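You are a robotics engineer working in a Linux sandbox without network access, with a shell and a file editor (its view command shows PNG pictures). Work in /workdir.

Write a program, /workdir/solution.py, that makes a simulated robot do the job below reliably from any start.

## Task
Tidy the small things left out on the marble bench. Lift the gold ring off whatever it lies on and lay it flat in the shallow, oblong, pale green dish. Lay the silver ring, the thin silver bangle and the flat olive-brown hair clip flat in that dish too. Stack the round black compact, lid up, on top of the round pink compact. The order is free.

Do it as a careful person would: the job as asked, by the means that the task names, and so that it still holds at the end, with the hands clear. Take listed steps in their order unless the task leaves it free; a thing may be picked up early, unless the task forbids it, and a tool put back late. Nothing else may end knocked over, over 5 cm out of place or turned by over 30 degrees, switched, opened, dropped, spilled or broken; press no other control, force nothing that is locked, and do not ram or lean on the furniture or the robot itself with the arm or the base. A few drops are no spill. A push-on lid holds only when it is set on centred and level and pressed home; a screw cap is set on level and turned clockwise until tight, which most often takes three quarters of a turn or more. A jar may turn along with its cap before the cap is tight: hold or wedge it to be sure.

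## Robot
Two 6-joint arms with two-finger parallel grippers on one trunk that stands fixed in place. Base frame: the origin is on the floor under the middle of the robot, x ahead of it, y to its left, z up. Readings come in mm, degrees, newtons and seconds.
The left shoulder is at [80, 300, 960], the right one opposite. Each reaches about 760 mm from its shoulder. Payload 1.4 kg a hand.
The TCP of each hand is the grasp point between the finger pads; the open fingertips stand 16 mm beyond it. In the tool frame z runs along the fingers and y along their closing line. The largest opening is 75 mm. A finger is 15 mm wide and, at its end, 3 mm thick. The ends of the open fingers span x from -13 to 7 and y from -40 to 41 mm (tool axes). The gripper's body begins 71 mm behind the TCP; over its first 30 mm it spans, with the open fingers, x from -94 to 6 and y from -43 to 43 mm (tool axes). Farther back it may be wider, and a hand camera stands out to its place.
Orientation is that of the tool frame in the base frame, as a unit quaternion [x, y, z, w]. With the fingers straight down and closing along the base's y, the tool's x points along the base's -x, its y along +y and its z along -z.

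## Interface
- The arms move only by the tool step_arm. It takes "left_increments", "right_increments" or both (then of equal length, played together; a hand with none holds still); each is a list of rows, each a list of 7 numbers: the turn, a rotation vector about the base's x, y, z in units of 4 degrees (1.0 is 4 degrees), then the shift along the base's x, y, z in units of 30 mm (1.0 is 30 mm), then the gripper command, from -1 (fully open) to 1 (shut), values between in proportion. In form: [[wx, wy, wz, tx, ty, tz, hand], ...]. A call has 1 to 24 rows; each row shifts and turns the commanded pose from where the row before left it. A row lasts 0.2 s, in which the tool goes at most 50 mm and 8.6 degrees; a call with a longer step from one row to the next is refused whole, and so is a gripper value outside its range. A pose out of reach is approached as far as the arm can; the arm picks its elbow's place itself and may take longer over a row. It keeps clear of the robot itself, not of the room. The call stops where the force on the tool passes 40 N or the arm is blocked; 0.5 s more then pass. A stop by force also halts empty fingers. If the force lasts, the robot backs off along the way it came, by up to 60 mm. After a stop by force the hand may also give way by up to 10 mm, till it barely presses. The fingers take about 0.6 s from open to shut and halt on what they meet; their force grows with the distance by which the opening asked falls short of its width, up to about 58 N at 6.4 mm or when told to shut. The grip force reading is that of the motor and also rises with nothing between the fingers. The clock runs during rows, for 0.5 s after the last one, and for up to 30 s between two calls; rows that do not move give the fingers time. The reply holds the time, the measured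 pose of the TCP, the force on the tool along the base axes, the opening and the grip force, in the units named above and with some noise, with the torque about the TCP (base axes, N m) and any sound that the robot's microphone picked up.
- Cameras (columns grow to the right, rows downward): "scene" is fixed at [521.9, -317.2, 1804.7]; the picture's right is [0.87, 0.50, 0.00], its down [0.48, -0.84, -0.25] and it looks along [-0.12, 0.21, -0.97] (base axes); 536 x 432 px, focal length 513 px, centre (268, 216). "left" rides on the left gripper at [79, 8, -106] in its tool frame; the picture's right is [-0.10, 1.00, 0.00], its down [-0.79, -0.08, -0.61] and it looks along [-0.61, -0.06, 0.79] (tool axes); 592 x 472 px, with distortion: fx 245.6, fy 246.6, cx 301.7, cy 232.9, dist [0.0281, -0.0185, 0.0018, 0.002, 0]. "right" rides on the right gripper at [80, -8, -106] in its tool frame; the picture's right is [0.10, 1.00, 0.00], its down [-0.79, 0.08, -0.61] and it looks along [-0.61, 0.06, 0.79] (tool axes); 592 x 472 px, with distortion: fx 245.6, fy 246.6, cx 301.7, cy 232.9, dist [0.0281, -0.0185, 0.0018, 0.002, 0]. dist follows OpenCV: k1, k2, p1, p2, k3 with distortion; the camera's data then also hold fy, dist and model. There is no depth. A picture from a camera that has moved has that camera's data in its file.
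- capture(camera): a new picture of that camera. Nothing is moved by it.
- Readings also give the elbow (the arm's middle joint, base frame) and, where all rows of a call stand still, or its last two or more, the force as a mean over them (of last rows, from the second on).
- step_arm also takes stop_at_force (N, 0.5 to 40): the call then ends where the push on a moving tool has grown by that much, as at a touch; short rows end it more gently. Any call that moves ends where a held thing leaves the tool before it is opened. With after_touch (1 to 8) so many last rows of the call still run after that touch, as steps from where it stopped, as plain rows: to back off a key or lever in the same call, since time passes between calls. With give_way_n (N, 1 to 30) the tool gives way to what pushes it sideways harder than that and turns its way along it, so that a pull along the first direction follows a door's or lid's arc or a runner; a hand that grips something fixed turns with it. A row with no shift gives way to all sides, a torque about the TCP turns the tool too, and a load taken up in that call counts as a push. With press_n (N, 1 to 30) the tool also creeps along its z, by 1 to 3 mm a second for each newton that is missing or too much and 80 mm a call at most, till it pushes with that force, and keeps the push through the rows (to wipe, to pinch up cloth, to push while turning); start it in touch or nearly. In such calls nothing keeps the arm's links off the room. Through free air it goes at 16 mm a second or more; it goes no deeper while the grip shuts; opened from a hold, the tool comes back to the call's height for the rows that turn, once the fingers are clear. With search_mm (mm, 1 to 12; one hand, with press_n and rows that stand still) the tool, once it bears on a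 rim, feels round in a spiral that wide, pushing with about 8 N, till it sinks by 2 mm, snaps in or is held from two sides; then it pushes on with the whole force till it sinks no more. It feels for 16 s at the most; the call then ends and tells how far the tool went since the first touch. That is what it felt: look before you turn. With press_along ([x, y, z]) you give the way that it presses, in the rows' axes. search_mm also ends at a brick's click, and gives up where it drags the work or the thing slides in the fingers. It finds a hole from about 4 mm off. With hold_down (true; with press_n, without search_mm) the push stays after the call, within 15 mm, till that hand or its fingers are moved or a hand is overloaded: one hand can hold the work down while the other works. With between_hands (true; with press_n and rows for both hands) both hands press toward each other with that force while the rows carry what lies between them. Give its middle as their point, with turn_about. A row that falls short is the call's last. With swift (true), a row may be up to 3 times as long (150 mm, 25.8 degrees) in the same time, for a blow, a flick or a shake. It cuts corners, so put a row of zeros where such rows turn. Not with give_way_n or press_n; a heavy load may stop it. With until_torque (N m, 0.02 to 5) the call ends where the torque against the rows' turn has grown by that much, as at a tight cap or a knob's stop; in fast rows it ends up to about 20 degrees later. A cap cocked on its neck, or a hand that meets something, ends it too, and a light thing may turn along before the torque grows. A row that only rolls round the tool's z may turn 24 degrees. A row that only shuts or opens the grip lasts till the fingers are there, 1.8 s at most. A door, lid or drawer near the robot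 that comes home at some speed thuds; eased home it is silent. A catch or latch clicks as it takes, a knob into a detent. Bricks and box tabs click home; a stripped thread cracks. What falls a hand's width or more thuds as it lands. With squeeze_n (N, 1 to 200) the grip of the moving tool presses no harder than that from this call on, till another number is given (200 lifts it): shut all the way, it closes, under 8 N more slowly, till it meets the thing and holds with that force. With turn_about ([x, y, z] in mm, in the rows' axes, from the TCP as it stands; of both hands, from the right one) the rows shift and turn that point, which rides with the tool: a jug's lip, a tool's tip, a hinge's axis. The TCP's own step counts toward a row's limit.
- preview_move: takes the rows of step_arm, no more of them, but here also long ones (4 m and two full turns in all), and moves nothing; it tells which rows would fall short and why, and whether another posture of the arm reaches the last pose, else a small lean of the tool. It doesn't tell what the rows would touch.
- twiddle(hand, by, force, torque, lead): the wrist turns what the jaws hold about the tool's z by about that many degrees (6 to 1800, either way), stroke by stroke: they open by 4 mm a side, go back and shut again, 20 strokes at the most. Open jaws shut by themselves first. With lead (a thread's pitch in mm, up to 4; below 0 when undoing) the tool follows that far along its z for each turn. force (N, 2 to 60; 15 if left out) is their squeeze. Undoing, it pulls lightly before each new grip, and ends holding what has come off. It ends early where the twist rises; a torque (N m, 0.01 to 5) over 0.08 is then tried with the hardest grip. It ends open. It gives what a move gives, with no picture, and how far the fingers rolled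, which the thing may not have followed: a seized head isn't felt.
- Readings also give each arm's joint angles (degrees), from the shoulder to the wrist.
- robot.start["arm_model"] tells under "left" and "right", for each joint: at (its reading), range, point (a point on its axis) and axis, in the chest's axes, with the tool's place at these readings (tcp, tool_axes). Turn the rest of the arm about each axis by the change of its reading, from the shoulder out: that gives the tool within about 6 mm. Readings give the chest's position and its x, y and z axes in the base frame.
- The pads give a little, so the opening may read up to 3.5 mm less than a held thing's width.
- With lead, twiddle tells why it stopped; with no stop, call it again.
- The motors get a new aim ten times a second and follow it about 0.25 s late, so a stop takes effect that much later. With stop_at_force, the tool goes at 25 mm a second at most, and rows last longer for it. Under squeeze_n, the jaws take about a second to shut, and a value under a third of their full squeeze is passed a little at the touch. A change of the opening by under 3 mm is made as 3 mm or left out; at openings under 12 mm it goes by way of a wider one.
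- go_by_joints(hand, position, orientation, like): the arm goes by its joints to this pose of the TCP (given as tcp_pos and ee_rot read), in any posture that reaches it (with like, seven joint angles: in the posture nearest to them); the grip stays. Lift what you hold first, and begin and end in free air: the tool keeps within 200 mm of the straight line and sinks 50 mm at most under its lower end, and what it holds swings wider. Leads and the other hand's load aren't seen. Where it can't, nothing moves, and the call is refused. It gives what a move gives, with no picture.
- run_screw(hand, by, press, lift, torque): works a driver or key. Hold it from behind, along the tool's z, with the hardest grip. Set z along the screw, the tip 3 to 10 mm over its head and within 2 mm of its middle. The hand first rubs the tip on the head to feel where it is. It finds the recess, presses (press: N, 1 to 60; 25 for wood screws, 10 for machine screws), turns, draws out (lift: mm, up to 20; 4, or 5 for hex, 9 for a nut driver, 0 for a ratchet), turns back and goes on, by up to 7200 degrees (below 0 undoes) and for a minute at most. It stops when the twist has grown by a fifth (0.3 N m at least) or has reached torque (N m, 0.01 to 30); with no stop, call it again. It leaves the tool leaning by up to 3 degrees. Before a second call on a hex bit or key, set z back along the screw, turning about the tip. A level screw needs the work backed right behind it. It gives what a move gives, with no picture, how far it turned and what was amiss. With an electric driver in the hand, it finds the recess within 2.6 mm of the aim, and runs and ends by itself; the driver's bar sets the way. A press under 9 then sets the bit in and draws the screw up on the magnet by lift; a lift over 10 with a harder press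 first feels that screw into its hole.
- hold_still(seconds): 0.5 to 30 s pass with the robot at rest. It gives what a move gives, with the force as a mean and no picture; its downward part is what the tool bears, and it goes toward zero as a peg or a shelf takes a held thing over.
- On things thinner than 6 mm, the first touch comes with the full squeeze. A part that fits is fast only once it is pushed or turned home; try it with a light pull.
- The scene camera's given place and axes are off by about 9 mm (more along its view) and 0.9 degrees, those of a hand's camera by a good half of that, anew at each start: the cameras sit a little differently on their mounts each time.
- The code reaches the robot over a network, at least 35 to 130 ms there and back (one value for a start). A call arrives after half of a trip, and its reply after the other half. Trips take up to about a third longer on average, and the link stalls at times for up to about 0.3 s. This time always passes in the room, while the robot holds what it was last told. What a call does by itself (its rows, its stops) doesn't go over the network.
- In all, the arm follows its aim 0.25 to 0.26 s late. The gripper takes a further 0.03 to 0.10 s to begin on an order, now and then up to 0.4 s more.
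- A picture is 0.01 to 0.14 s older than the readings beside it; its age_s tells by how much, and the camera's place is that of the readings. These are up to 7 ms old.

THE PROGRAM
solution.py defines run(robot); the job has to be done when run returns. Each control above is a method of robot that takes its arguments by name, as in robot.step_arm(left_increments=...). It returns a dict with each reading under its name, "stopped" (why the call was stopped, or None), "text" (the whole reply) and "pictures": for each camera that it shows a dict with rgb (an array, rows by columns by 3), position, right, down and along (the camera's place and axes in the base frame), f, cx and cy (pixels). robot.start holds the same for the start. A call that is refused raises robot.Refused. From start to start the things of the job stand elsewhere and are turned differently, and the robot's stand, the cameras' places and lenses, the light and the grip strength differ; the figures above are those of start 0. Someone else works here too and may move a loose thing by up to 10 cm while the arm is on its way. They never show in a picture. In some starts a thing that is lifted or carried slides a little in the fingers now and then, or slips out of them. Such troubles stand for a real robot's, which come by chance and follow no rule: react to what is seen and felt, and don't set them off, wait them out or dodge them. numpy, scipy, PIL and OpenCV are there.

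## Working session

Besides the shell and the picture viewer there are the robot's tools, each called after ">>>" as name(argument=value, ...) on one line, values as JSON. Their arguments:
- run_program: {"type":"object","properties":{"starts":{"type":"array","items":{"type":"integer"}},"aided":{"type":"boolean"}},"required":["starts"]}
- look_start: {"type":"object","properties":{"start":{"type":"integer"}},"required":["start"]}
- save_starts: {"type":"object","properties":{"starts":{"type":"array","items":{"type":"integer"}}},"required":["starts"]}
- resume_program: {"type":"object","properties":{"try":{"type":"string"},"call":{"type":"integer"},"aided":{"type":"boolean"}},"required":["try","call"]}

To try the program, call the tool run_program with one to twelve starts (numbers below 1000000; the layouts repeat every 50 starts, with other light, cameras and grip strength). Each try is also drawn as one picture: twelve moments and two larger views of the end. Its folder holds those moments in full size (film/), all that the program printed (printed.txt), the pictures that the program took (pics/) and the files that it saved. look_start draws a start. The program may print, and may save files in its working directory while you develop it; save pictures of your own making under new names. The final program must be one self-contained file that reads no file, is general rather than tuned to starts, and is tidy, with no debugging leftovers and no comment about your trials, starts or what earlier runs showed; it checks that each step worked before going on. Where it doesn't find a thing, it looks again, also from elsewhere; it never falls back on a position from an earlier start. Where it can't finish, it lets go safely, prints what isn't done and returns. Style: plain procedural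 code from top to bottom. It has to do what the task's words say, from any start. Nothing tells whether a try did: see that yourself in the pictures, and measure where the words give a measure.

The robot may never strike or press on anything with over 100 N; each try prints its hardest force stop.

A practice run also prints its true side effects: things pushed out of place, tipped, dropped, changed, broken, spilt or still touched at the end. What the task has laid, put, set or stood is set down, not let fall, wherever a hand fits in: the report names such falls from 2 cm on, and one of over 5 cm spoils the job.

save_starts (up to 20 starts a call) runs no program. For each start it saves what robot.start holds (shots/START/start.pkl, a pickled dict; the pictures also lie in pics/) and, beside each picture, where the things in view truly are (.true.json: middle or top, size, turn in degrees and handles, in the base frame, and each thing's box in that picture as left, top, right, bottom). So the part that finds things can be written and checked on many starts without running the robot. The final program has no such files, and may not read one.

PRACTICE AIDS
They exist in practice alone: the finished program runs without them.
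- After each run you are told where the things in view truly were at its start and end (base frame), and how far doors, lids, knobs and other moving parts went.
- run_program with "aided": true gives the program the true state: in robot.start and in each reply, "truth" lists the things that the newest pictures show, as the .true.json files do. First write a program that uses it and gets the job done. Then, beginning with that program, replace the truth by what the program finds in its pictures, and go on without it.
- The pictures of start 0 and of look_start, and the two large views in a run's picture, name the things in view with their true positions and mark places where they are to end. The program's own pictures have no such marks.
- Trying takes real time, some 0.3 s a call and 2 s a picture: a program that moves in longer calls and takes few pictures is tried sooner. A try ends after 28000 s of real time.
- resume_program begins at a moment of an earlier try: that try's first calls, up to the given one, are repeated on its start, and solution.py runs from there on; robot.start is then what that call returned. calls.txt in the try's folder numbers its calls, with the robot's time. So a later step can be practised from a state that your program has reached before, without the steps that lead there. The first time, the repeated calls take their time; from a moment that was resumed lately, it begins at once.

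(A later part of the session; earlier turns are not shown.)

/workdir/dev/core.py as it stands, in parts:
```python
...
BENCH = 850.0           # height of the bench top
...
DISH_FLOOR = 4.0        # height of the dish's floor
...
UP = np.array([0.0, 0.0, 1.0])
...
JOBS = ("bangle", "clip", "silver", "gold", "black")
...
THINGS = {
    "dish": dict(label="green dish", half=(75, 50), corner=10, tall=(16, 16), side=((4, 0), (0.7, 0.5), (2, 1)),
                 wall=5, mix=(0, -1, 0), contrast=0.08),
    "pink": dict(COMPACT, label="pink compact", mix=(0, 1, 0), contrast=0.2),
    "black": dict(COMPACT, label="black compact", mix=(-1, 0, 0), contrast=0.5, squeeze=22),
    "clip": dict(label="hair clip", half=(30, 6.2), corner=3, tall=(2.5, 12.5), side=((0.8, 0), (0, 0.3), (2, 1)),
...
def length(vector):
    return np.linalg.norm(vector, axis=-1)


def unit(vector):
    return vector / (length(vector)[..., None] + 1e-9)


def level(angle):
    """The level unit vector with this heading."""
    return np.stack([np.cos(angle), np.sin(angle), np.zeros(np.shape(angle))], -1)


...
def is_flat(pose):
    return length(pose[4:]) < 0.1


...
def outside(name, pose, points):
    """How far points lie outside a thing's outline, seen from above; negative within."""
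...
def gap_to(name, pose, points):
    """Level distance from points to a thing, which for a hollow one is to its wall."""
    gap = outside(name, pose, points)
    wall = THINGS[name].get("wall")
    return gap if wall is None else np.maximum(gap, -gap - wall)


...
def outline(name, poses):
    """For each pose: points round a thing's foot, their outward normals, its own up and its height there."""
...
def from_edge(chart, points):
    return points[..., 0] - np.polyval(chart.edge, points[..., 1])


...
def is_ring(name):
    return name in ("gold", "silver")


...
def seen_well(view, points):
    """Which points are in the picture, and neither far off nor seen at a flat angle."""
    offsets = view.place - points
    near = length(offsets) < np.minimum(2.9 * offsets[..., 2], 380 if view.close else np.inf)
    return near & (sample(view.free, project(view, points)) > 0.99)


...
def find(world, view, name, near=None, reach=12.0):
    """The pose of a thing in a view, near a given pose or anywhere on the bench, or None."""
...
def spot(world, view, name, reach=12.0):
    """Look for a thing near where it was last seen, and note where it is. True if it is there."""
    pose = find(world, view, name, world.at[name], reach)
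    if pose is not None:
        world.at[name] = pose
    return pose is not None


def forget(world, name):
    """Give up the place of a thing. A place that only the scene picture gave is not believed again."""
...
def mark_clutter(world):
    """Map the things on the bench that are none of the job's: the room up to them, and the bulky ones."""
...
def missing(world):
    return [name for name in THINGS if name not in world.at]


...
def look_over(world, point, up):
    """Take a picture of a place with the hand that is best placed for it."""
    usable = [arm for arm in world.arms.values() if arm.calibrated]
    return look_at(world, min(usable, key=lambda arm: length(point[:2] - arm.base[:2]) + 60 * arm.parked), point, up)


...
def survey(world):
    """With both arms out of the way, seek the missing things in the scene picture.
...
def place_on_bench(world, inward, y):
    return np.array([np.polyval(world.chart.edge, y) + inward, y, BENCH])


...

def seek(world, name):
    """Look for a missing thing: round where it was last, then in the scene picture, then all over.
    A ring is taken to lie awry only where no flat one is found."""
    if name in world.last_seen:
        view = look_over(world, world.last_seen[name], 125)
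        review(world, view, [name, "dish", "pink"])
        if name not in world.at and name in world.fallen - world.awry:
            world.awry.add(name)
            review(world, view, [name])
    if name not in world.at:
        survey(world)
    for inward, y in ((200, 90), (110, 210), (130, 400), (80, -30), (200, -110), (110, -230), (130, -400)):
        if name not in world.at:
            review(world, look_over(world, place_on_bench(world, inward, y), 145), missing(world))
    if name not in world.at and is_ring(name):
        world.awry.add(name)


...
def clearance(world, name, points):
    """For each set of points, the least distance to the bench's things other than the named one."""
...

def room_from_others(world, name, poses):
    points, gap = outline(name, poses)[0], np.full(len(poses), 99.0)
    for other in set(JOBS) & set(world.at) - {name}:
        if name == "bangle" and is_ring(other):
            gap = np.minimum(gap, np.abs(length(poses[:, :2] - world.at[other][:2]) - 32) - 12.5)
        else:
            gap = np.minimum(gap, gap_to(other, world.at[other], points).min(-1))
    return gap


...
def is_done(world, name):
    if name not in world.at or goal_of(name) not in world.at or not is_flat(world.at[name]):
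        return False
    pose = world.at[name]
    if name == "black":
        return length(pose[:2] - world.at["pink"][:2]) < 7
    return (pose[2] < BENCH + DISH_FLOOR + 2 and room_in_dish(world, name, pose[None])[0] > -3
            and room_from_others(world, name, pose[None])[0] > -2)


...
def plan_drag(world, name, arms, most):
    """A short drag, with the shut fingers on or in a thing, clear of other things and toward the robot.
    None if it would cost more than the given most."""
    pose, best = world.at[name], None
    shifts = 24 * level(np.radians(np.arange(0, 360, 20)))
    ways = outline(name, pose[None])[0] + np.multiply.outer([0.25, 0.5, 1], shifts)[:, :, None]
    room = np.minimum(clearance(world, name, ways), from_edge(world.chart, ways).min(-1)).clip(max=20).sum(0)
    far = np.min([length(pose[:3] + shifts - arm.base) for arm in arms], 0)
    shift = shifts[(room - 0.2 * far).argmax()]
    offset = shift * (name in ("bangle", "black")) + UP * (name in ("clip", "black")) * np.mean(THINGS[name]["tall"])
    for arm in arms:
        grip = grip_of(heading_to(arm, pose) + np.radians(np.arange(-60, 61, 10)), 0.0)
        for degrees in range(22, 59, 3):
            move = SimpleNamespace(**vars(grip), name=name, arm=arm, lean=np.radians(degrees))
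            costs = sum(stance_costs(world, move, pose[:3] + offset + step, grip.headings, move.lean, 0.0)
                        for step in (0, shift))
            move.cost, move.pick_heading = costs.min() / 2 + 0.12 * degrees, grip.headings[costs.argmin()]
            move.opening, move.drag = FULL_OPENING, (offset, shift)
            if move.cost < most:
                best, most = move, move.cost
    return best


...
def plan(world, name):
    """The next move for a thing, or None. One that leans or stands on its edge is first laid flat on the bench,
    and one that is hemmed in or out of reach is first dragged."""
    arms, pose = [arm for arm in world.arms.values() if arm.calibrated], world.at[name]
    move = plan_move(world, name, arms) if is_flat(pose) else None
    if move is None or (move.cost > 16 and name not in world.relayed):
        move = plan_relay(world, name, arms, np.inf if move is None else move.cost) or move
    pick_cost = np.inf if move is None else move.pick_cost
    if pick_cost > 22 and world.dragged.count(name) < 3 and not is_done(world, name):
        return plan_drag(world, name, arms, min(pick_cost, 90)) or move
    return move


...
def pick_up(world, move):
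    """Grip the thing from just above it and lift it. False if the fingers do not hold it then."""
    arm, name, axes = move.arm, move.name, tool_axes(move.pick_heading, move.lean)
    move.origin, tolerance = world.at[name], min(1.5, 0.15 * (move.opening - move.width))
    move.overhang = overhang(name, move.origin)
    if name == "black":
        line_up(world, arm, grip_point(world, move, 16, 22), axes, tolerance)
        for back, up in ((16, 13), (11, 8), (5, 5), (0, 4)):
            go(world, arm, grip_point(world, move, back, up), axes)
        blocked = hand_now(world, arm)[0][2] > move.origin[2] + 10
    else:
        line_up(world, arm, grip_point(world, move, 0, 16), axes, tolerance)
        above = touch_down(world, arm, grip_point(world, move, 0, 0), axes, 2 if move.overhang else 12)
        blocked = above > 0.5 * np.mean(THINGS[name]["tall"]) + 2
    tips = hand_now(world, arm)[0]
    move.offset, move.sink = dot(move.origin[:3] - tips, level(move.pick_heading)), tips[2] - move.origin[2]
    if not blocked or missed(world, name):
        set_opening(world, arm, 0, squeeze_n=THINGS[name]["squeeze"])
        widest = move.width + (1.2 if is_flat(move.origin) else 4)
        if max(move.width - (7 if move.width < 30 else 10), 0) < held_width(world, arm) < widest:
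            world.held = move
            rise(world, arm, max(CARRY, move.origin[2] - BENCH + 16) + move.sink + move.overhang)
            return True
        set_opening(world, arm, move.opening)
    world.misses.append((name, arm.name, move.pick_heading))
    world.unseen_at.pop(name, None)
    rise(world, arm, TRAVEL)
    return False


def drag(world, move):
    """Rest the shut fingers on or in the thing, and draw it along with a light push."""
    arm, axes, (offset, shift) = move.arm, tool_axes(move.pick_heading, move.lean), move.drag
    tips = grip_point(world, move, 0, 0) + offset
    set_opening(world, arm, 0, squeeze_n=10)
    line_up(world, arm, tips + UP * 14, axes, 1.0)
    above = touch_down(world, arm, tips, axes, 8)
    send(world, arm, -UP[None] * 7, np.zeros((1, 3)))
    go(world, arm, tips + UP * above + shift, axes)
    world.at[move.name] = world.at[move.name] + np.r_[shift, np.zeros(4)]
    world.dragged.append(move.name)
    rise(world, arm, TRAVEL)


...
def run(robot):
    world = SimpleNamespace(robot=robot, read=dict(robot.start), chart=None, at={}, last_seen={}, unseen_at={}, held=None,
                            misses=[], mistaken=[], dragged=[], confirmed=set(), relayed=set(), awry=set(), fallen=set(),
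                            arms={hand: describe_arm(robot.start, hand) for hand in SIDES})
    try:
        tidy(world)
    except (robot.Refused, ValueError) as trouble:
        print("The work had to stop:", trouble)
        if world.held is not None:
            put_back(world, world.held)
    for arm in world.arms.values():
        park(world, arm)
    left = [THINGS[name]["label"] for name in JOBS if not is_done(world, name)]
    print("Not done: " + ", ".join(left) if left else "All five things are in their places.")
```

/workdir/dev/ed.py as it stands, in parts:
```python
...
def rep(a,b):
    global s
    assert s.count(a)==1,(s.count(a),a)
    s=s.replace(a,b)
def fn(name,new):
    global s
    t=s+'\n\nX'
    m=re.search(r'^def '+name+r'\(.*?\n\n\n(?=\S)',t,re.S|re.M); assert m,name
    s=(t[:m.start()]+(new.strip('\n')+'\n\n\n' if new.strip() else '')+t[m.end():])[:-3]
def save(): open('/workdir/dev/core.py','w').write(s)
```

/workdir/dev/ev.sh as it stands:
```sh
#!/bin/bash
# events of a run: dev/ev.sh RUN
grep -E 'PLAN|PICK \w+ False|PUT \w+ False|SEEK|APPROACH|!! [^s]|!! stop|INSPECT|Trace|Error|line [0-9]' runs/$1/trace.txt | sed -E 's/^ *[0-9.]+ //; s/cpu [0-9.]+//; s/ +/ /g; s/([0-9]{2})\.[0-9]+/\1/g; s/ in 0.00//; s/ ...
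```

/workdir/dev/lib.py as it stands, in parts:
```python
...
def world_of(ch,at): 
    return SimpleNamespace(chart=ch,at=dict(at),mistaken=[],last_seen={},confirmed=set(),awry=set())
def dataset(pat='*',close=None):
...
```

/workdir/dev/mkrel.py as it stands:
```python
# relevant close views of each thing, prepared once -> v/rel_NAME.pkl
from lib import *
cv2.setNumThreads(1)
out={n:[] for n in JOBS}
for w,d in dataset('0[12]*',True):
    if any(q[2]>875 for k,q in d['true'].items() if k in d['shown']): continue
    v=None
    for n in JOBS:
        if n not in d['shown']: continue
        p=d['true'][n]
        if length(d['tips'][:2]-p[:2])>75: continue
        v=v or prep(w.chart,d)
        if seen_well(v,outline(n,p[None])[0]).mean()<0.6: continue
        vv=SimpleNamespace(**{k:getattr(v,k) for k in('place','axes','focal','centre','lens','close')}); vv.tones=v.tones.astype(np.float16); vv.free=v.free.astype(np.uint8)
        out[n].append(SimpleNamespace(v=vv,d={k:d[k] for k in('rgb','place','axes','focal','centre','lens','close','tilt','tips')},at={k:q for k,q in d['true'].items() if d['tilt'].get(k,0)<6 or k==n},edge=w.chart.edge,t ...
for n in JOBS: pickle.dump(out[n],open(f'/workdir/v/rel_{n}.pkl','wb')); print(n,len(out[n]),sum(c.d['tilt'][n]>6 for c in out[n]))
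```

>>> run_program(starts=[110,111,112,113,115,116], aided=true)

```text
start 110: the program ran to its end; ended at 740 s after 454 calls; force stops 0; side effects: none; picture: runs/024_start110/film.png
truly, at the start (base frame, mm): gold ring middle [400.0, -20.0, 871.0], turned -90.0 degrees; jewellery dish top [515.0, -80.0, 854.0], turned -90.0 degrees; silver ring middle [366.0, -184.0, 853.0], turned 174.0 degrees; bangle middle [617.0, -220.0, 854.0], turned 92.0 degrees; hair clip middle [451.0, 198.0, 854.0], turned 25.0 degrees; powder compact middle [435.0, 110.0, 855.0], turned -81.0 degrees; powder compact middle [400.0, -20.0, 855.0], turned -90.0 degrees; compact lid middle [400.0, -20.0, 865.0], turned to -0.0 degrees (shut 0.0, open 115.0); compact lid middle [435.0, 110.0, 865.0], turned to -0.0 degrees (shut 0.0, open 115.0); hair clip jaw middle [453.0, 199.0, 857.0], turned to -0.0 degrees (shut 0.0, open 28.0); jewellery dish middle [515.0, -80.0, 858.0], turned -90.0 degrees; mixing cup middle [650.0, 120.0, 885.0], turned -90.0 degrees; travel bottle cap middle [660.0, 230.0, 968.0], turned -80.0 degrees; sponge middle [670.0, -310.0, 866.0]; travel bottle middle [660.0, 230.0, 911.0], turned -80.0 degrees
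truly, at the end (base frame, mm): gold ring middle [540.0, -55.0, 857.0], turned -86.0 degrees; jewellery dish top [516.0, -80.0, 854.0], turned -90.0 degrees; silver ring middle [516.0, -114.0, 857.0], turned 68.0 degrees; bangle middle [514.0, -109.0, 858.0], turned -138.0 degrees; hair clip middle [512.0, -33.0, 858.0], turned 3.0 degrees; powder compact middle [407.0, 1.0, 873.0], turned -94.0 degrees; powder compact middle [400.0, -19.0, 855.0], turned -90.0 degrees
truly, parts that move: compact lid turns from 0 (shut) to 115 (open) degrees: -0 at the start, -0 to -0 on the way, -0 at the end; compact lid turns from 0 (shut) to 115 (open) degrees: -0 at the start, -0 to -0 on the way, -0 at the end; hair clip jaw turns from 0 (shut) to 28 (open) degrees: -0 at the start, -0 to -0 on the way, -0 at the end; Sunday lid turns from 0 (shut) to 120 (open) degrees: -0 at the start, -0 to -0 on the way, -0 at the end; Saturday lid turns from 0 (shut) to 120 (open) degrees: -0 at the start, -0 to -0 on the way, -0 at the end; hand wash bottle pump slides from 0 (shut) to 12 (open) mm: -0 at the start, -0 to -0 on the way, -0 at the end; electric toothbrush button slides from 0 (shut) to 2 (open) mm: -0 at the start, -0 to -0 on the way, -0 at the end; Friday lid turns from 0 (shut) to 120 (open) degrees: -0 at the start, -0 to -0 on the way, -0 at the end
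Not done: black compact

start 111: the program ran to its end; ended at 1175 s after 678 calls; force stops 0; side effects: gold ring was let fall 3 cm into its place; picture: runs/024_start111/film.png
truly, at the start (base frame, mm): gold ring middle [450.0, 30.0, 871.0], turned -90.0 degrees; jewellery dish top [565.0, -30.0, 854.0], turned -90.0 degrees; silver ring middle [407.0, -143.0, 853.0], turned 74.0 degrees; bangle middle [573.0, -335.0, 854.0], turned 173.0 degrees; hair clip middle [550.0, 82.0, 854.0], turned 3.0 degrees; powder compact middle [515.0, 268.0, 855.0], turned -18.0 degrees; powder compact middle [450.0, 30.0, 855.0], turned -90.0 degrees; compact lid middle [450.0, 30.0, 865.0], turned to -0.0 degrees (shut 0.0, open 115.0); hair clip jaw middle [553.0, 82.0, 857.0], turned to -0.0 degrees (shut 0.0, open 28.0); compact lid middle [515.0, 268.0, 865.0], turned to -0.0 degrees (shut 0.0, open 115.0); jewellery dish middle [565.0, -30.0, 858.0], turned -90.0 degrees
truly, at the end (base frame, mm): 
truly, parts that move: compact lid turns from 0 (shut) to 115 (open) degrees: -0 at the start, -0 to -0 on the way, -0 at the end; hair clip jaw turns from 0 (shut) to 28 (open) degrees: -0 at the start, -0 to -0 on the way, -0 at the end; compact lid turns from 0 (shut) to 115 (open) degrees: -0 at the start, -0 to -0 on the way, -0 at the end; compact lid turns from 0 (shut) to 115 (open) degrees: -0 at the start, -0 to -0 on the way, -0 at the end; hand wash bottle pump slides from 0 (shut) to 12 (open) mm: -0 at the start, -0 to -0 on the way, -0 at the end; Sunday lid turns from 0 (shut) to 120 (open) degrees: -0 at the start, -0 to -0 on the way, -0 at the end; Saturday lid turns from 0 (shut) to 120 (open) degrees: -0 at the start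, -0 to -0 on the way, -0 at the end; Friday lid turns from 0 (shut) to 120 (open) degrees: -0 at the start, -0 to -0 on the way, -0 at the end
Not done: bangle, gold ring

start 112: the program ran to its end; ended at 1045 s after 625 calls; force stops 0; side effects: gold ring was let fall 3 cm into its place; silver ring was let fall 3 cm into its place; picture: runs/024_start112/film.png
truly, at the start (base frame, mm): gold ring middle [450.0, 30.0, 871.0], turned -90.0 degrees; jewellery dish top [565.0, -30.0, 854.0], turned -90.0 degrees; silver ring middle [568.0, -139.0, 853.0], turned -115.0 degrees; bangle middle [537.0, -317.0, 854.0], turned -29.0 degrees; hair clip middle [452.0, 233.0, 854.0], turned -92.0 degrees; powder compact middle [454.0, 134.0, 855.0], turned 66.0 degrees; powder compact middle [450.0, 30.0, 855.0], turned -90.0 degrees; compact lid middle [454.0, 134.0, 865.0], turned to -0.0 degrees (shut 0.0, open 115.0); compact lid middle [450.0, 30.0, 865.0], turned to -0.0 degrees (shut 0.0, open 115.0); hair clip jaw middle [452.0, 230.0, 857.0], turned to -0.0 degrees (shut 0.0, open 28.0); jewellery dish middle [565.0, -30.0, 858.0], turned -90.0 degrees
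truly, at the end (base frame, mm): gold ring middle [523.0, -4.0, 857.0], turned -122.0 degrees; jewellery dish top [550.0, -31.0, 854.0], turned -94.0 degrees; silver ring middle [546.0, -81.0, 857.0], turned -116.0 degrees; bangle middle [557.0, -30.0, 858.0], turned -10.0 degrees; hair clip middle [564.0, 19.0, 858.0], turned 166.0 degrees; powder compact middle [449.0, 28.0, 873.0], turned 92.0 degrees
truly, parts that move: compact lid turns from 0 (shut) to 115 (open) degrees: -0 at the start, -0 to -0 on the way, -0 at the end; compact lid turns from 0 (shut) to 115 (open) degrees: -0 at the start, -0 to -0 on the way, -0 at the end; hair clip jaw turns from 0 (shut) to 28 (open) degrees: -0 at the start, -0 to -0 on the way, -0 at the end; Sunday lid turns from 0 (shut) to 120 (open) degrees: -0 at the start, -0 to -0 on the way, -0 at the end; hand wash bottle pump slides from 0 (shut) to 12 (open) mm: -0 at the start, -0 to -0 on the way, -0 at the end; Saturday lid turns from 0 (shut) to 120 (open) degrees: -0 at the start, -0 to -0 on the way, -0 at the end; Friday lid turns from 0 (shut) to 120 (open) degrees: -0 at the start, -0 to -0 on the way, -0 at the end; Thursday lid turns from 0 (shut) to 120 (open) degrees: -0 at the start, -0 to -0 on the way, -0 at the end
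Not done: bangle

start 113: the program ran to its end; ended at 836 s after 557 calls; force stops 0; side effects: none; picture: runs/024_start113/film.png
truly, at the start (base frame, mm): gold ring middle [450.0, 80.0, 871.0], turned -90.0 degrees; jewellery dish top [565.0, 20.0, 854.0], turned -90.0 degrees; silver ring middle [524.0, -139.0, 853.0], turned -90.0 degrees; bangle middle [601.0, -195.0, 854.0], turned 145.0 degrees; hair clip middle [473.0, 264.0, 854.0], turned 70.0 degrees; powder compact middle [555.0, 225.0, 855.0], turned 168.0 degrees; powder compact middle [450.0, 80.0, 855.0], turned -90.0 degrees; compact lid middle [450.0, 80.0, 865.0], turned to -0.0 degrees (shut 0.0, open 115.0); hair clip jaw middle [474.0, 266.0, 857.0], turned to -0.0 degrees (shut 0.0, open 28.0); sponge middle [720.0, -210.0, 866.0]; compact lid middle [555.0, 225.0, 865.0], turned to -0.0 degrees (shut 0.0, open 115.0); jewellery dish middle [565.0, 20.0, 858.0], turned -90.0 degrees; dental drawer middle [567.0, -565.0, 697.0], slid to 0.0 (shut 0.0, open 336.0); face cloth middle [757.0, -392.0, 853.0], its own corners [[658.0, -288.0, 853.0], [652.0, -486.0, 853.0], [851.0, -492.0, 853.0], [857.0, -295.0, 853.0]], 100% lying open
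truly, at the end (base frame, mm): gold ring middle [541.0, -15.0, 857.0], turned -65.0 degrees; jewellery dish top [562.0, 21.0, 854.0], turned -91.0 degrees; silver ring middle [575.0, -28.0, 857.0], turned 110.0 degrees; bangle middle [548.0, 6.0, 864.0], turned 161.0 degrees; hair clip middle [557.0, 7.0, 858.0], turned -37.0 degrees
truly, parts that move: compact lid turns from 0 (shut) to 115 (open) degrees: -0 at the start, -0 to -0 on the way, -0 at the end; hair clip jaw turns from 0 (shut) to 28 (open) degrees: -0 at the start, -0 to -0 on the way, -0 at the end; compact lid turns from 0 (shut) to 115 (open) degrees: -0 at the start, -0 to -0 on the way, -0 at the end; dental drawer slides from 0 (shut) to 336 (open) mm: 0 at the start, 0 to 0 on the way, 0 at the end; Sunday lid turns from 0 (shut) to 120 (open) degrees: -0 at the start, -0 to -0 on the way, -0 at the end; compact lid turns from 0 (shut) to 115 (open) degrees: -0 at the start, -0 to -0 on the way, -0 at the end; Saturday lid turns from 0 (shut) to 120 (open) degrees: -0 at the start, -0 to -0 on the way, -0 at the end; Friday lid turns from 0 (shut) to 120 (open) degrees: -0 at the start, -0 to -0 on the way, -0 at the end
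Not done: bangle

start 115: the program ran to its end; ended at 986 s after 617 calls; force stops 0; side effects: silver ring doesn't lie flat; picture: runs/024_start115/film.png
truly, at the start (base frame, mm): gold ring middle [450.0, 30.0, 871.0], turned -90.0 degrees; jewellery dish top [565.0, -30.0, 854.0], turned -90.0 degrees; silver ring middle [399.0, -127.0, 853.0], turned -91.0 degrees; bangle middle [535.0, -257.0, 854.0], turned 5.0 degrees; hair clip middle [465.0, 250.0, 854.0], turned 90.0 degrees; powder compact middle [543.0, 234.0, 855.0], turned 45.0 degrees; powder compact middle [450.0, 30.0, 855.0], turned -90.0 degrees; compact lid middle [450.0, 30.0, 865.0], turned to -0.0 degrees (shut 0.0, open 115.0); hair clip jaw middle [465.0, 253.0, 857.0], turned to -0.0 degrees (shut 0.0, open 28.0); jewellery dish middle [565.0, -30.0, 858.0], turned -90.0 degrees; compact lid middle [543.0, 234.0, 865.0], turned to -0.0 degrees (shut 0.0, open 115.0)
truly, at the end (base frame, mm): gold ring middle [566.0, -57.0, 857.0], turned -147.0 degrees; jewellery dish top [564.0, -28.0, 854.0], turned -88.0 degrees; silver ring middle [525.0, -81.0, 865.0], turned -88.0 degrees; bangle middle [561.0, -56.0, 858.0], turned -39.0 degrees; hair clip middle [561.0, 20.0, 858.0], turned -166.0 degrees; powder compact middle [453.0, 28.0, 873.0], turned 33.0 degrees; powder compact middle [453.0, 29.0, 855.0], turned -90.0 degrees
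truly, parts that move: compact lid turns from 0 (shut) to 115 (open) degrees: -0 at the start, -0 to -0 on the way, -0 at the end; hair clip jaw turns from 0 (shut) to 28 (open) degrees: -0 at the start, -0 to -0 on the way, -0 at the end; compact lid turns from 0 (shut) to 115 (open) degrees: -0 at the start, -0 to -0 on the way, -0 at the end; compact lid turns from 0 (shut) to 115 (open) degrees: -0 at the start, -0 to -0 on the way, -0 at the end; Sunday lid turns from 0 (shut) to 120 (open) degrees: -0 at the start, -0 to -0 on the way, -0 at the end; hand wash bottle pump slides from 0 (shut) to 12 (open) mm: -0 at the start, -0 to -0 on the way, -0 at the end; electric toothbrush button slides from 0 (shut) to 2 (open) mm: -0 at the start, -0 to -0 on the way, -0 at the end; Saturday lid turns from 0 (shut) to 120 (open) degrees: -0 at the start, -0 to -0 on the way, -0 at the end
Not done: silver ring

start 116: the program ran to its end; ended at 632 s after 397 calls; force stops 0; side effects: gold ring was let fall 2 cm into its place; silver ring was let fall 2 cm into its place; picture: runs/024_start116/film.png
truly, at the start (base frame, mm): gold ring middle [450.0, 30.0, 871.0], turned -90.0 degrees; jewellery dish top [565.0, -30.0, 854.0], turned -90.0 degrees; silver ring middle [472.0, -220.0, 853.0], turned -61.0 degrees; bangle middle [566.0, -352.0, 854.0], turned 170.0 degrees; hair clip middle [436.0, 261.0, 854.0], turned 66.0 degrees; powder compact middle [572.0, 154.0, 855.0], turned 41.0 degrees; powder compact middle [450.0, 30.0, 855.0], turned -90.0 degrees; hair clip jaw middle [437.0, 263.0, 857.0], turned to -0.0 degrees (shut 0.0, open 28.0); compact lid middle [450.0, 30.0, 865.0], turned to -0.0 degrees (shut 0.0, open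 115.0); compact lid middle [572.0, 154.0, 865.0], turned to -0.0 degrees (shut 0.0, open 115.0); jewellery dish middle [565.0, -30.0, 858.0], turned -90.0 degrees; Sunday lid middle [497.0, 596.0, 876.0], turned to -0.0 degrees (shut 0.0, open 120.0); Saturday lid middle [497.0, 631.0, 876.0], turned to -0.0 degrees (shut 0.0, open 120.0); travel bottle cap middle [710.0, 280.0, 968.0], turned -80.0 degrees; travel bottle middle [710.0, 280.0, 911.0], turned -80.0 degrees; Friday lid middle [497.0, 665.0, 876.0], turned to -0.0 degrees (shut 0.0, open 120.0)
truly, at the end (base frame, mm): gold ring middle [554.0, -22.0, 857.0], turned -100.0 degrees; jewellery dish top [566.0, -29.0, 854.0], turned -90.0 degrees; silver ring middle [546.0, -85.0, 857.0], turned -36.0 degrees; bangle middle [563.0, -34.0, 858.0], turned 173.0 degrees; hair clip middle [562.0, 19.0, 858.0], turned 2.0 degrees; powder compact middle [449.0, 29.0, 873.0], turned 0.0 degrees; powder compact middle [450.0, 32.0, 855.0], turned -90.0 degrees
truly, parts that move: hair clip jaw turns from 0 (shut) to 28 (open) degrees: -0 at the start, -0 to -0 on the way, -0 at the end; compact lid turns from 0 (shut) to 115 (open) degrees: -0 at the start, -0 to -0 on the way, -0 at the end; compact lid turns from 0 (shut) to 115 (open) degrees: -0 at the start, -0 to -0 on the way, -0 at the end; Sunday lid turns from 0 (shut) to 120 (open) degrees: -0 at the start, -0 to -0 on the way, -0 at the end; Saturday lid turns from 0 (shut) to 120 (open) degrees: -0 at the start, -0 to -0 on the way, -0 at the end; Friday lid turns from 0 (shut) to 120 (open) degrees: -0 at the start, -0 to -0 on the way, -0 at the end; compact lid turns from 0 (shut) to 115 (open) degrees: -0 at the start, -0 to -0 on the way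, -0 at the end; Thursday lid turns from 0 (shut) to 120 (open) degrees: -0 at the start, -0 to -0 on the way, -0 at the end
All five things are in their places.
```

```bash
cd /workdir; for r in 110 111; do echo == $r; dev/ev.sh 024_start$r | cut -c1-100 | grep -v 'PUT .* False' | head -58; done
```

```text
== 110
c16 PLAN bangle right cost 3.69 lean 40 w 66 pick -6 place [519 -96 854 54d] h 54 
c35 !! DROPPED bangle gap -12 T[552, -141, 867] y132 tilt23
c40 SEEK bangle [552 -130 862 0d RISE -0.28,0.28 ROLL 0]
c40 PLAN bangle right cost 5.05 lean 40 w 66 pick -46 place [402 -112 850 29d] h 29 RELAY 
c43 APPROACH failed bangle
c46 SEEK bangle [552 -131 862 0d RISE -0.28,0.28 ROLL 0]
c46 PLAN bangle right cost 5.21 lean 43 w 66 pick -46 place [402 -112 850 29d] h 29 RELAY 
c76 PLAN bangle right cost 1.15 lean 22 w 66 pick 29 place [514 -96 854 42d] h 42 
c102 PLAN clip left cost 5.85 lean 40 w 12 pick 24 place [517 -21 854 -5d] h -5 
c123 !! DROPPED clip gap -20 T[513, -31, 858] y-10 tilt0
c128 SEEK clip [515 -19 854 350d]
c128 PLAN clip right cost 17 lean 28 w 12 pick 350 place [514 -21 854 2d] h 2 
c156 PLAN silver right cost 0.00 lean 22 w 23 pick 23 place [519 -100 854 24d] h 24 
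c173 !! DROPPED silver gap 1 T[411, -114, 853] y79 tilt0
c180 SEEK silver [412 -101 850 0d]
c180 PLAN silver right cost 0.00 lean 22 w 23 pick 29 place [516 -102 854 23d] h 23 
c207 PLAN gold right cost 3.28 lean 33 w 22 pick 41 place [538 -51 854 45d] h 45 
c226 !! DROPPED gold gap -3 T[537, -61, 857] y-86 tilt0
c231 SEEK gold [538 -50 854 0d]
c231 PLAN gold right cost 9.19 lean 43 w 22 pick 58 place [537 -48 854 58d] h 58 
c259 PLAN black left cost 0.00 lean 22 w 70 pick -25 place [401 -7.8 868 -42d] h -42 
c278 !! DROPPED black gap -10 T[407, 1, 873] y-94 tilt0 T[400, -19, 855] y-90 tilt0
c285 SEEK black [404 9.8 850 0d]
c312 SEEK pink None
c339 SEEK pink None
c366 SEEK pink None
c372 INSPECT done: ['bangle', 'clip', 'silver', 'gold'] missing ['pink', 'black']
c399 SEEK black None
c426 SEEK black None
c453 SEEK black None
== 111
c16 PLAN bangle right cost 3.23 lean 33 w 66 pick -3 place [580 -55 854 43d] h 43 
c35 !! DROPPED bangle gap -1 T[562, -114, 867] y-150 tilt24
c40 SEEK bangle [578 -110 863 0d RISE 0.00,0.45 ROLL 0]
c40 PLAN bangle right cost 17 lean 46 w 66 pick 85 place [462 -220 850 11d] h 11 RELAY 
c75 PLAN bangle right cost 3.21 lean 37 w 66 pick 11 place [578 -56 854 43d] h 43 
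c103 PLAN clip left cost 5.65 lean 43 w 12 pick 3 place [579 19 854 2d] h 2 
c123 !! DROPPED clip gap -4 T[559, 28, 860] y0 tilt91
c142 SEEK clip [574 29 854 361d RISE 0.00,0.00 ROLL 90]
c142 PLAN clip left DRAG cost 4.80 lean 40 pick -28 ([0.0 0.0 7.5],[12 -20 0.0]) T[559, 28, 860] y0 
c145 APPROACH failed clip
c145 PLAN silver right cost 1.70 lean 33 w 23 pick 24 place [575 -55 854 25d] h 25 
c166 !! DROPPED silver gap 1 T[473, -51, 853] y-64 tilt0
c171 SEEK silver [547 30 863 0d RISE 0.00,0.30 ROLL 0]
c171 PLAN clip left DRAG cost 4.80 lean 40 pick -28 ([0.0 0.0 7.5],[4.2 -23 0.0]) T[559, 28, 860] y0
c175 APPROACH failed clip
c175 PLAN clip right DRAG cost 6.23 lean 46 pick 63 ([0.0 0.0 7.5],[4.2 -23 0.0]) T[559, 28, 860] y0
c196 PLAN bangle right DRAG cost 20 lean 49 pick 85 ([-12 -20 0.0],[-12 -20 0.0]) T[559, -57, 858] y
c202 APPROACH failed bangle
c207 SEEK bangle [575 -55 854 0d]
c207 PLAN bangle right DRAG cost 20 lean 49 pick 85 ([-12 -20 0.0],[-12 -20 0.0]) T[559, -57, 858] y
c225 PLAN bangle right cost 17 lean 40 w 66 pick 9 place [584 -28 854 36d] h 36 
c228 APPROACH failed bangle
c228 PLAN bangle left cost 12 lean 43 w 66 pick -38 place [584 -22 854 -41d] h -41 
c234 APPROACH failed bangle
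c234 PLAN bangle right DRAG cost 11 lean 25 pick 5 ([-24 0.0 0.0],[-24 0.0 0.0]) T[547, -72, 858] y1
c240 APPROACH failed bangle
c240 PLAN bangle right cost 23 lean 37 w 66 pick 70 place [462 -220 850 11d] h 11 RELAY 
c243 APPROACH failed bangle
c243 PLAN bangle right cost 12 lean 40 w 66 pick 8 place [584 -28 854 36d] h 36 
c246 APPROACH failed bangle
c246 PLAN bangle left cost 12 lean 43 w 66 pick -38 place [584 -22 854 -41d] h -41 
c251 APPROACH failed bangle
c251 PLAN bangle right DRAG cost 9.71 lean 25 pick 15 ([-22 -8.2 0.0],[-22 -8.2 0.0]) T[547, -72, 85
c257 APPROACH failed bangle
c257 PLAN bangle right DRAG cost 9.32 lean 46 pick 5 ([-18 -15 0.0],[-18 -15 0.0]) T[547, -72, 858] 
c260 APPROACH failed bangle
c260 PLAN bangle left cost 12 lean 43 w 66 pick -53 place [584 -22 854 -41d] h -41 
c266 APPROACH failed bangle
c271 SEEK bangle [560 -71 862 0d RISE -0.18,-0.18 ROLL 0]
c271 PLAN bangle right DRAG cost 6.33 lean 28 pick 5 ([-22 8.2 0.0],[-22 8.2 0.0]) T[547, -72, 858] 
c274 APPROACH failed bangle
c274 PLAN bangle right DRAG cost 17 lean 25 pick 25 ([-18 -15 0.0],[-18 -15 0.0]) T[547, -72, 858] y
c277 APPROACH failed bangle
c277 PLAN bangle right DRAG cost 6.60 lean 28 pick 45 ([-22 8.2 0.0],[-22 8.2 0.0]) T[547, -72, 858]
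c298 PLAN bangle right cost 3.05 lean 40 w 66 pick 61 place [462 128 850 47d] h 47 RELAY 
c301 APPROACH failed bangle
c301 PLAN bangle right cost 2.59 lean 40 w 66 pick 29 place [462 128 850 47d] h 47 RELAY 
c304 APPROACH failed bangle
c304 PLAN bangle right cost 2.64 lean 40 w 66 pick 15 place [462 128 850 47d] h 47 RELAY 
c310 APPROACH failed bangle
c315 SEEK bangle [540 -73 862 0d RISE -0.22,-0.12 ROLL 0]
c315 PLAN clip right cost 33 lean 40 w 8.00 pick 367 place [462 104 850 15d] h 15 RELAY 
c318 APPROACH failed clip
c318 PLAN clip left cost 28 lean 43 w 8.00 pick 359 place [462 104 850 -26d] h -26 RELAY 
c351 PLAN clip left cost 12 lean 2 w 60 pick -113 place [462 116 850 65d] h -25 RELAY TOPPLE 0.8 
c379 PLAN clip left cost 11 lean 40 w 12 pick 59 place [573 -4.9 854 -13d] h -13 
c408 PLAN silver left cost 22 lean 43 w 23 pick -84 place [438 -172 850 -51d] h -51 RELAY 
c411 APPROACH failed silver
```

```bash
cd /workdir; for r in 112 113 115; do echo == $r; dev/ev.sh 024_start$r | sed -E 's/ place \[.*\] h \S+//; s/ ROLL 0//; s/\(\[[^]]*\],/(/' | cut -c1-92 | grep -v 'PUT .* False' | awk '/APPROACH/{printf " X"; next}{printf "\n%s",$0}' | head -42; echo; done
```

```text
== 112

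c16 PLAN bangle right cost 3.87 lean 37 w 66 pick -19 
c36 !! DROPPED bangle gap -10 T[554, -95, 869] y23 tilt19
c43 SEEK bangle [543 -110 864 0d RISE -0.00,-0.30]
c43 PLAN bangle right DRAG cost 4.68 lean 37 pick 31 ([4.2 23 0.0]) T[554, -95, 869] y23 til
c62 PLAN bangle right DRAG cost 5.17 lean 43 pick 23 ([4.2 23 0.0]) T[566, -73, 865] y32 til X
c73 SEEK bangle [554 -87 860 0d RISE -0.00,-0.20]
c73 PLAN bangle right cost 16 lean 43 w 66 pick 68 RELAY 
c105 PLAN bangle right cost 3.91 lean 40 w 66 pick 23 
c133 PLAN clip left cost 8.84 lean 40 w 12 pick 270 
c150 !!  10 (left hand): slip
c153 !! DROPPED clip gap 18 T[495, 152, 854] y-58 tilt0
c158 SEEK clip [480 134 850 304d]
c158 PLAN clip left cost 7.58 lean 22 w 60 pick 394 RELAY 
c175 !!  6 (left hand): slip
c180 SEEK clip [407 21 868 298d]
c180 PLAN clip right cost 19 lean 43 w 12 pick 118  X
c193 SEEK clip [409 20 868 303d]
c193 PLAN clip right cost 20 lean 46 w 60 pick 393 
c209 PICK clip False 72 z 70
c209 PLAN clip left cost 19 lean 43 w 60 pick 393  X
c214 PLAN clip right cost 10 lean 43 w 12 pick 97  X
c219 PLAN clip right cost 10 lean 43 w 12 pick 94 
c246 PLAN silver right cost 2.16 lean 40 w 23 pick 16 
c265 !! DROPPED silver gap -6 T[570, -83, 866] y-110 tilt0
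c294 SEEK silver None
c299 SEEK silver [526 -45 862 0d RISE -0.49,0.49]
c299 PLAN bangle right DRAG cost 44 lean 34 pick 45 ([-18 15 0.0]) T[564, -54, 858] y5 tilt0
c318 PLAN bangle right DRAG cost 20 lean 34 pick 58 ([-24 0.0 0.0]) T[551, -36, 858] y15 til
c335 PLAN bangle NONE
c335 PLAN silver right DRAG cost 4.44 lean 37 pick 29 ([4.2 -23 0.0]) T[547, -81, 857] y-115 X
c341 SEEK silver [536 -96 854 0d]
c341 PLAN bangle left cost 12 lean 43 w 66 pick -8  X
c346 PLAN bangle left cost 15 lean 40 w 66 pick -27 RELAY  X
c349 PLAN bangle left cost 17 lean 40 w 66 pick -22  X
c352 PLAN bangle left cost 15 lean 37 w 66 pick -27 RELAY 
c379 PLAN bangle left cost 9.56 lean 43 w 66 pick -13 
c406 PLAN gold right cost 2.16 lean 40 w 22 pick 40 
c427 !! DROPPED gold gap -7 T[523, -4, 857] y-123 tilt180
c456 SEEK gold None
c483 SEEK gold None
c504 SEEK gold [514 -7.1 861 0d RISE 0.30,0.00]

== 113

c18 PLAN bangle right cost 3.91 lean 43 w 66 pick 9 
c38 !! DROPPED bangle gap 7 T[575, -64, 867] y179 tilt24
c43 SEEK bangle [599 -75 862 0d RISE 0.00,0.40]
c43 PLAN bangle right DRAG cost 4.45 lean 37 pick 23 ([-4.2 -23 0.0]) T[575, -64, 867] y179 
c60 PLAN bangle right cost 16 lean 43 w 66 pick 70 RELAY 
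c93 PLAN bangle left cost 2.94 lean 37 w 66 pick -23 
c128 PLAN clip left cost 9.44 lean 43 w 12 pick 70 
c147 !! DROPPED clip gap -21 T[546, 44, 865] y-31 tilt13
c152 SEEK clip [566 34 860 330d RISE -0.25,0.00]
c152 PLAN bangle right cost 24 lean 49 w 66 pick 33  X
c165 SEEK bangle [582 39 854 0d]
c165 PLAN bangle right cost 22 lean 46 w 66 pick 33 
c195 PLAN bangle left DRAG cost 5.26 lean 43 pick -33 ([18 15 0.0]) T[565, -17, 858] y160 ti X
c201 PLAN clip left cost 3.53 lean 28 w 12 pick 330 RELAY  X
c204 PLAN silver right cost 2.49 lean 40 w 23 pick 32 
c226 !! DROPPED silver gap -9 T[583, -22, 862] y111 tilt25
c233 SEEK silver [605 -34 854 0d]
c233 PLAN bangle left cost 23 lean 43 w 66 pick -62 
c265 PLAN bangle left cost 15 lean 37 w 66 pick -27  X
c268 PLAN bangle left cost 15 lean 33 w 66 pick -27 
c284 PICK bangle False 74 z 66
c284 PLAN bangle left cost 18 lean 37 w 66 pick -27  X
c287 PLAN bangle left cost 21 lean 33 w 66 pick -27  X
c290 PLAN bangle left cost 3.24 lean 33 w 66 pick -42 RELAY  X
c293 PLAN bangle left cost 21 lean 33 w 66 pick -27 
c325 PLAN bangle left cost 3.58 lean 40 w 66 pick 12 RELAY 
c355 PLAN bangle left cost 14 lean 33 w 66 pick -39 
c386 PLAN bangle left cost 7.20 lean 37 w 66 pick -28 RELAY 
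c403 PICK bangle False 75 z 70
c403 PLAN silver right cost 17 lean 52 w 23 pick 71  X
c410 PLAN gold right cost 2.05 lean 37 w 22 pick 42 
c430 !! DROPPED gold gap -10 T[533, -1, 857] y-46 tilt180
c435 SEEK gold [554 -11 854 0d]
c435 PLAN gold left cost 2.65 lean 37 w 22 pick -2 
c467 PLAN black left cost 0.00 lean 22 w 70 pick -9 
c486 !! DROPPED black gap 13 T[477, 120, 868] y153 tilt22 T[450, 80, 855] y-90 tilt0
c491 SEEK black [496 110 861 0d RISE -0.17,-0.30]
c491 PLAN black left cost 5.04 lean 22 w 70 pick 61 RELAY 
c518 PLAN black left cost 0.00 lean 22 w 70 pick -22 
c551 INSPECT done: ['clip', 'silver', 'gold', 'black'] missing ['bangle']
c557 SEEK bangle [570 -6.0 858 0d RISE 0.11,-0.11]
== 115

c16 PLAN bangle right cost 3.20 lean 33 w 66 pick 5 
c36 !! DROPPED bangle gap -6 T[556, -96, 869] y34 tilt20
c41 SEEK bangle [567 -96 865 0d RISE -0.00,-0.35]
c41 PLAN bangle right DRAG cost 4.44 lean 37 pick 22 ([12 20 0.0]) T[556, -96, 869] y34 tilt
c58 PLAN bangle right cost 16 lean 43 w 66 pick 78 RELAY 
c88 PLAN bangle right cost 3.19 lean 33 w 66 pick 12 
c116 PLAN clip left cost 10 lean 40 w 12 pick -89 
c138 !! DROPPED clip gap -10 T[551, 19, 858] y174 tilt0
c143 SEEK clip [569 19 854 174d]
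c143 PLAN clip left cost 10 lean 40 w 12 pick -6  X
c154 SEEK clip [561 22 860 171d RISE -0.22,-0.12]
c154 PLAN clip left cost 13 lean 37 w 12 pick -9 RELAY 
c182 PLAN clip left cost 5.80 lean 40 w 12 pick -27 
c209 PLAN silver right cost 1.32 lean 33 w 23 pick 26 
c231 !! DROPPED silver gap -5 T[527, -75, 868] y-92 tilt10
c238 SEEK silver [541 -76 862 0d]
c238 PLAN bangle right cost 17 lean 33 w 66 pick 40 
c266 PLAN silver right cost 7.50 lean 37 w 23 pick 10  X
c274 SEEK silver [555 -22 862 0d RISE -0.49,0.49]
c274 PLAN bangle right cost 20 lean 43 w 66 pick -4 
c304 PLAN bangle right cost 27 lean 43 w 66 pick 28 
c333 PLAN bangle right cost 25 lean 43 w 66 pick 70 
c362 PLAN silver left cost 19 lean 37 w 23 pick -23 RELAY  X
c374 SEEK silver [535 -80 864 0d RISE -0.70,0.00]
c374 PLAN silver right DRAG cost 12 lean 46 pick 5 ([24 0.0 0.0]) T[526, -78, 864] y-88 tilt X
c382 SEEK silver [542 21 861 0d]
c382 PLAN clip right DRAG cost 5.79 lean 43 pick 42 ([-4.2 -23 0.0]) T[555, 20, 858] y178 ti
c400 PLAN bangle right DRAG cost 4.13 lean 34 pick 28 ([4.2 -23 0.0]) T[555, -48, 858] y-45  X
c403 PLAN bangle right cost 6.47 lean 33 w 66 pick 1 RELAY 
c416 !!  1 (right hand): slip
c419 PICK bangle False 74 z 68
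c419 PLAN bangle right DRAG cost 4.80 lean 40 pick 27 ([22 -8.2 0.0]) T[561, -58, 858] y-40  X
c422 PLAN silver left DRAG cost 6.15 lean 37 pick -20 ([24 0.0 0.0]) T[525, -82, 865] y-88 t X
c434 SEEK silver [538 -81 865 0d RISE -0.70,0.00]
c434 PLAN silver right DRAG cost 5.22 lean 25 pick 5 ([-24 0.0 0.0]) T[525, -82, 865] y-88 t X
c464 SEEK silver None
c464 PLAN gold right cost 1.36 lean 33 w 22 pick 39 
c483 !! DROPPED gold gap 0 T[516, -23, 869] y-94 tilt0
c488 SEEK gold [530 -23 866 0d]
c488 PLAN gold right cost 2.79 lean 37 w 22 pick 75 
c517 PLAN black left cost 0.00 lean 22 w 70 pick -7 
```

```bash
cd /workdir/dev; cat > p.py <<'E'
from ed import *
fn('surface','''def laid_before(world, name):
    """The things that this one may rest on: those that have not been moved since it was."""
    return [other for other in world.at if other != name and world.moved[other] <= world.moved[name]]


def surface(world, name, points):
    """Height of what a thing would meet at these points: the bench, or another thing that lies flat on it."""
    height = np.full(points.shape[:-1], BENCH)
    for other in laid_before(world, name) if name in JOBS else ():
        pose = world.at[other]
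        if is_flat(pose) and pose[2] < BENCH + 6:
            if other == "dish":
                height = np.where(outside(other, pose, points) < 0, np.maximum(height, BENCH + DISH_FLOOR), height)
            if not is_ring(other):
                top = pose[2] + np.mean(THINGS[other]["tall"])
                height = np.where(gap_to(other, pose, points) < 0.3, np.maximum(height, top), height)
    return height
''')
rep('''def room_from_others(world, name, poses):
    points, gap = outline(name, poses)[0], np.full(len(poses), 99.0)
    for other in set(JOBS) & set(world.at) - {name}:
''','''def room_from(world, others, name, poses):
    """How far a thing at these poses keeps from those of the others that are to be moved."""
    points, gap = outline(name, poses)[0], np.full(len(poses), 99.0)
    for other in set(JOBS) & set(others) - {name}:
''')
rep('room_from_others(world, name, pose[None])[0] > -2','room_from(world, laid_before(world, name), name, pose[None])[0] > -2')
rep('room_from_others(world, name, poses)','room_from(world, world.at, name, poses)')
fn('seek','''def seek(world, name):
    """Look for a missing thing: round where it was last, then in the scene picture, then all over.
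    A ring is taken to lie awry only once no flat one has been found."""
    if name in world.last_seen:
        view = look_over(world, world.last_seen[name], 125)
        review(world, view, [name])
        review(world, view, {"dish", "pink"} - {name})
    if name not in world.at:
        survey(world)
    for inward, y in ((200, 90), (110, 210), (130, 400), (80, -30), (200, -110), (110, -230), (130, -400)):
        if name not in world.at:
            review(world, look_over(world, place_on_bench(world, inward, y), 145), missing(world))
    if name not in world.at and is_ring(name):
        world.awry.add(name)
''')
fn('review','''def may_be_covered(world, name):
    """Whether the black compact may lie over this thing and hide it."""
    black = world.at.get("black", world.last_seen.get("black"))
    return name == "pink" and black is not None and black[2] > BENCH + 6 and outside(name, world.at[name], black) < 30


def review(world, view, names):
    """Check these things in a view. One that is not in its place is sought all over the view."""
    for name in [name for name in THINGS if name in names]:
        if name in world.at:
            in_view = seen_well(view, outline(name, world.at[name][None])[0]).mean() > 0.6
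            if not in_view or spot(world, view, name) or may_be_covered(world, name):
                continue
            forget(world, name)
        pose = find(world, view, name)
        if pose is not None:
            world.at[name] = pose
            mark_clutter(world)
''')
rep('''    shifts = 24 * level(np.radians(np.arange(0, 360, 20)))
    ways = outline(name, pose[None])[0] + np.multiply.outer([0.25, 0.5, 1], shifts)[:, :, None]
    room = np.minimum(clearance(world, name, ways), from_edge(world.chart, ways).min(-1)).clip(max=20).sum(0)
    far = np.min([length(pose[:3] + shifts - arm.base) for arm in arms], 0)
    shift = shifts[(room - 0.2 * far).argmax()]
    offset = shift * (name in ("bangle", "black")) + UP * (name in ("clip", "black")) * np.mean(THINGS[name]["tall"])
''','''    shifts = np.vstack([span * level(np.radians(np.arange(0, 360, 20))) for span in (12, 24)])
    ways = outline(name, pose[None])[0] + np.multiply.outer([0.25, 0.5, 0.75, 1], shifts)[:, :, None]
    room = np.minimum(clearance(world, name, ways), from_edge(world.chart, ways).min(-1)).clip(max=20)
    far = np.min([length(pose[:3] + shifts - arm.base) for arm in arms], 0)
    shift = shifts[(room[-1] + room.min(0) - 0.15 * far).argmax()]
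    offset = (24 * unit(shift) * (name in ("bangle", "black"))
              + UP * np.mean(THINGS[name]["tall"]) * (name in ("clip", "black")))
''')
rep('if pick_cost > 22 and world.dragged','if pick_cost > (22 if is_flat(pose) else 50) and world.dragged')
rep('''    world.dragged.append(move.name)
''','''    world.dragged.append(move.name)
''')
rep('''            world.held = move
''','''            world.held, world.moved[name] = move, world.read["t"]
''')
rep('''misses=[], mistaken=[], dragged=[],''','''misses=[], mistaken=[], dragged=[], moved=dict.fromkeys(THINGS, 0.0),''')
save()
import re
for f in('chk.py','pl.py'):
    s=open(f).read(); s=re.sub(r'room_from_others\(w,(\w),',r'room_from(w,w.at,\1,',s); open(f,'w').write(s)
s=open('lib.py').read(); s=s.replace("confirmed=set(),awry=set())","confirmed=set(),awry=set(),moved=dict.fromkeys(THINGS,0.0))"); open('lib.py','w').write(s)
E
python3 p.py; cd ..; python3 dev/ds.py 024_start11{0,1,2,3,5,6} 023_start1{05,06,09} | tr '\n' ' '; cd dev; python3 mkrel.py | tr '\n' ' '; python3 e8.py clip
```

```text
024_start110 100 52 024_start111 120 104 024_start112 116 95 024_start113 82 78 024_start115 102 96 024_start116 65 64 023_start105 27 27 023_start106 35 34 023_start109 30 30 clip flat 164 miss 0 off 1 wrong attitude 0.0 err [0.7 1.9] score [0.57 0.83 1.22 1.44]
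clip tilted 31 miss 1 off 4 wrong attitude 1.0 err [1.5 6.1] score [0.31 0.45 0.89 1.14]
6
```

```bash
cd /workdir/dev; free -m | head -2; sed -i "s/dataset('0\[12\]\*',True)/dataset(sys.argv[1],True)/; s/out={n:\[\] for n in JOBS}/JOBS=sys.argv[2].split(','); out={n:[] for n in JOBS}/" mkrel.py; python3 mkrel.py '02[34]*' clip,bangle,black; (python3 e8.py bangle,black > /tmp/g.txt; cp ../v/a.png ../v/b.png; python3 e8.py clip; cat /tmp/g.txt)
```

```text
               total        used        free      shared  buff/cache   available
Mem:            3984         345        3114          13         748        3639
clip 164 22
bangle 203 43
black 71 6
clip flat 142 miss 1 off 3 wrong attitude 1.0 err [0.9 1.9] score [0.15 0.9  1.22 1.45]
clip tilted 22 miss 1 off 3 wrong attitude 7.0 err [1.4 4.7] score [0.15 0.41 1.   1.51]
13
bangle flat 160 miss 3 off 18 wrong attitude 15.0 err [1.2 4.7] score [0.18 0.32 0.61 0.82]
bangle tilted 43 miss 6 off 14 wrong attitude 17.0 err [ 3.1 10. ] score [0.15 0.2  0.41 0.6 ]
black flat 65 miss 0 off 5 wrong attitude 5.0 err [0.7 1.5] score [0.43 0.52 0.88 0.95]
black tilted 6 miss 0 off 0 wrong attitude 0.0 err [1.4 2.4] score [0.44 0.49 0.77 0.84]
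49
```

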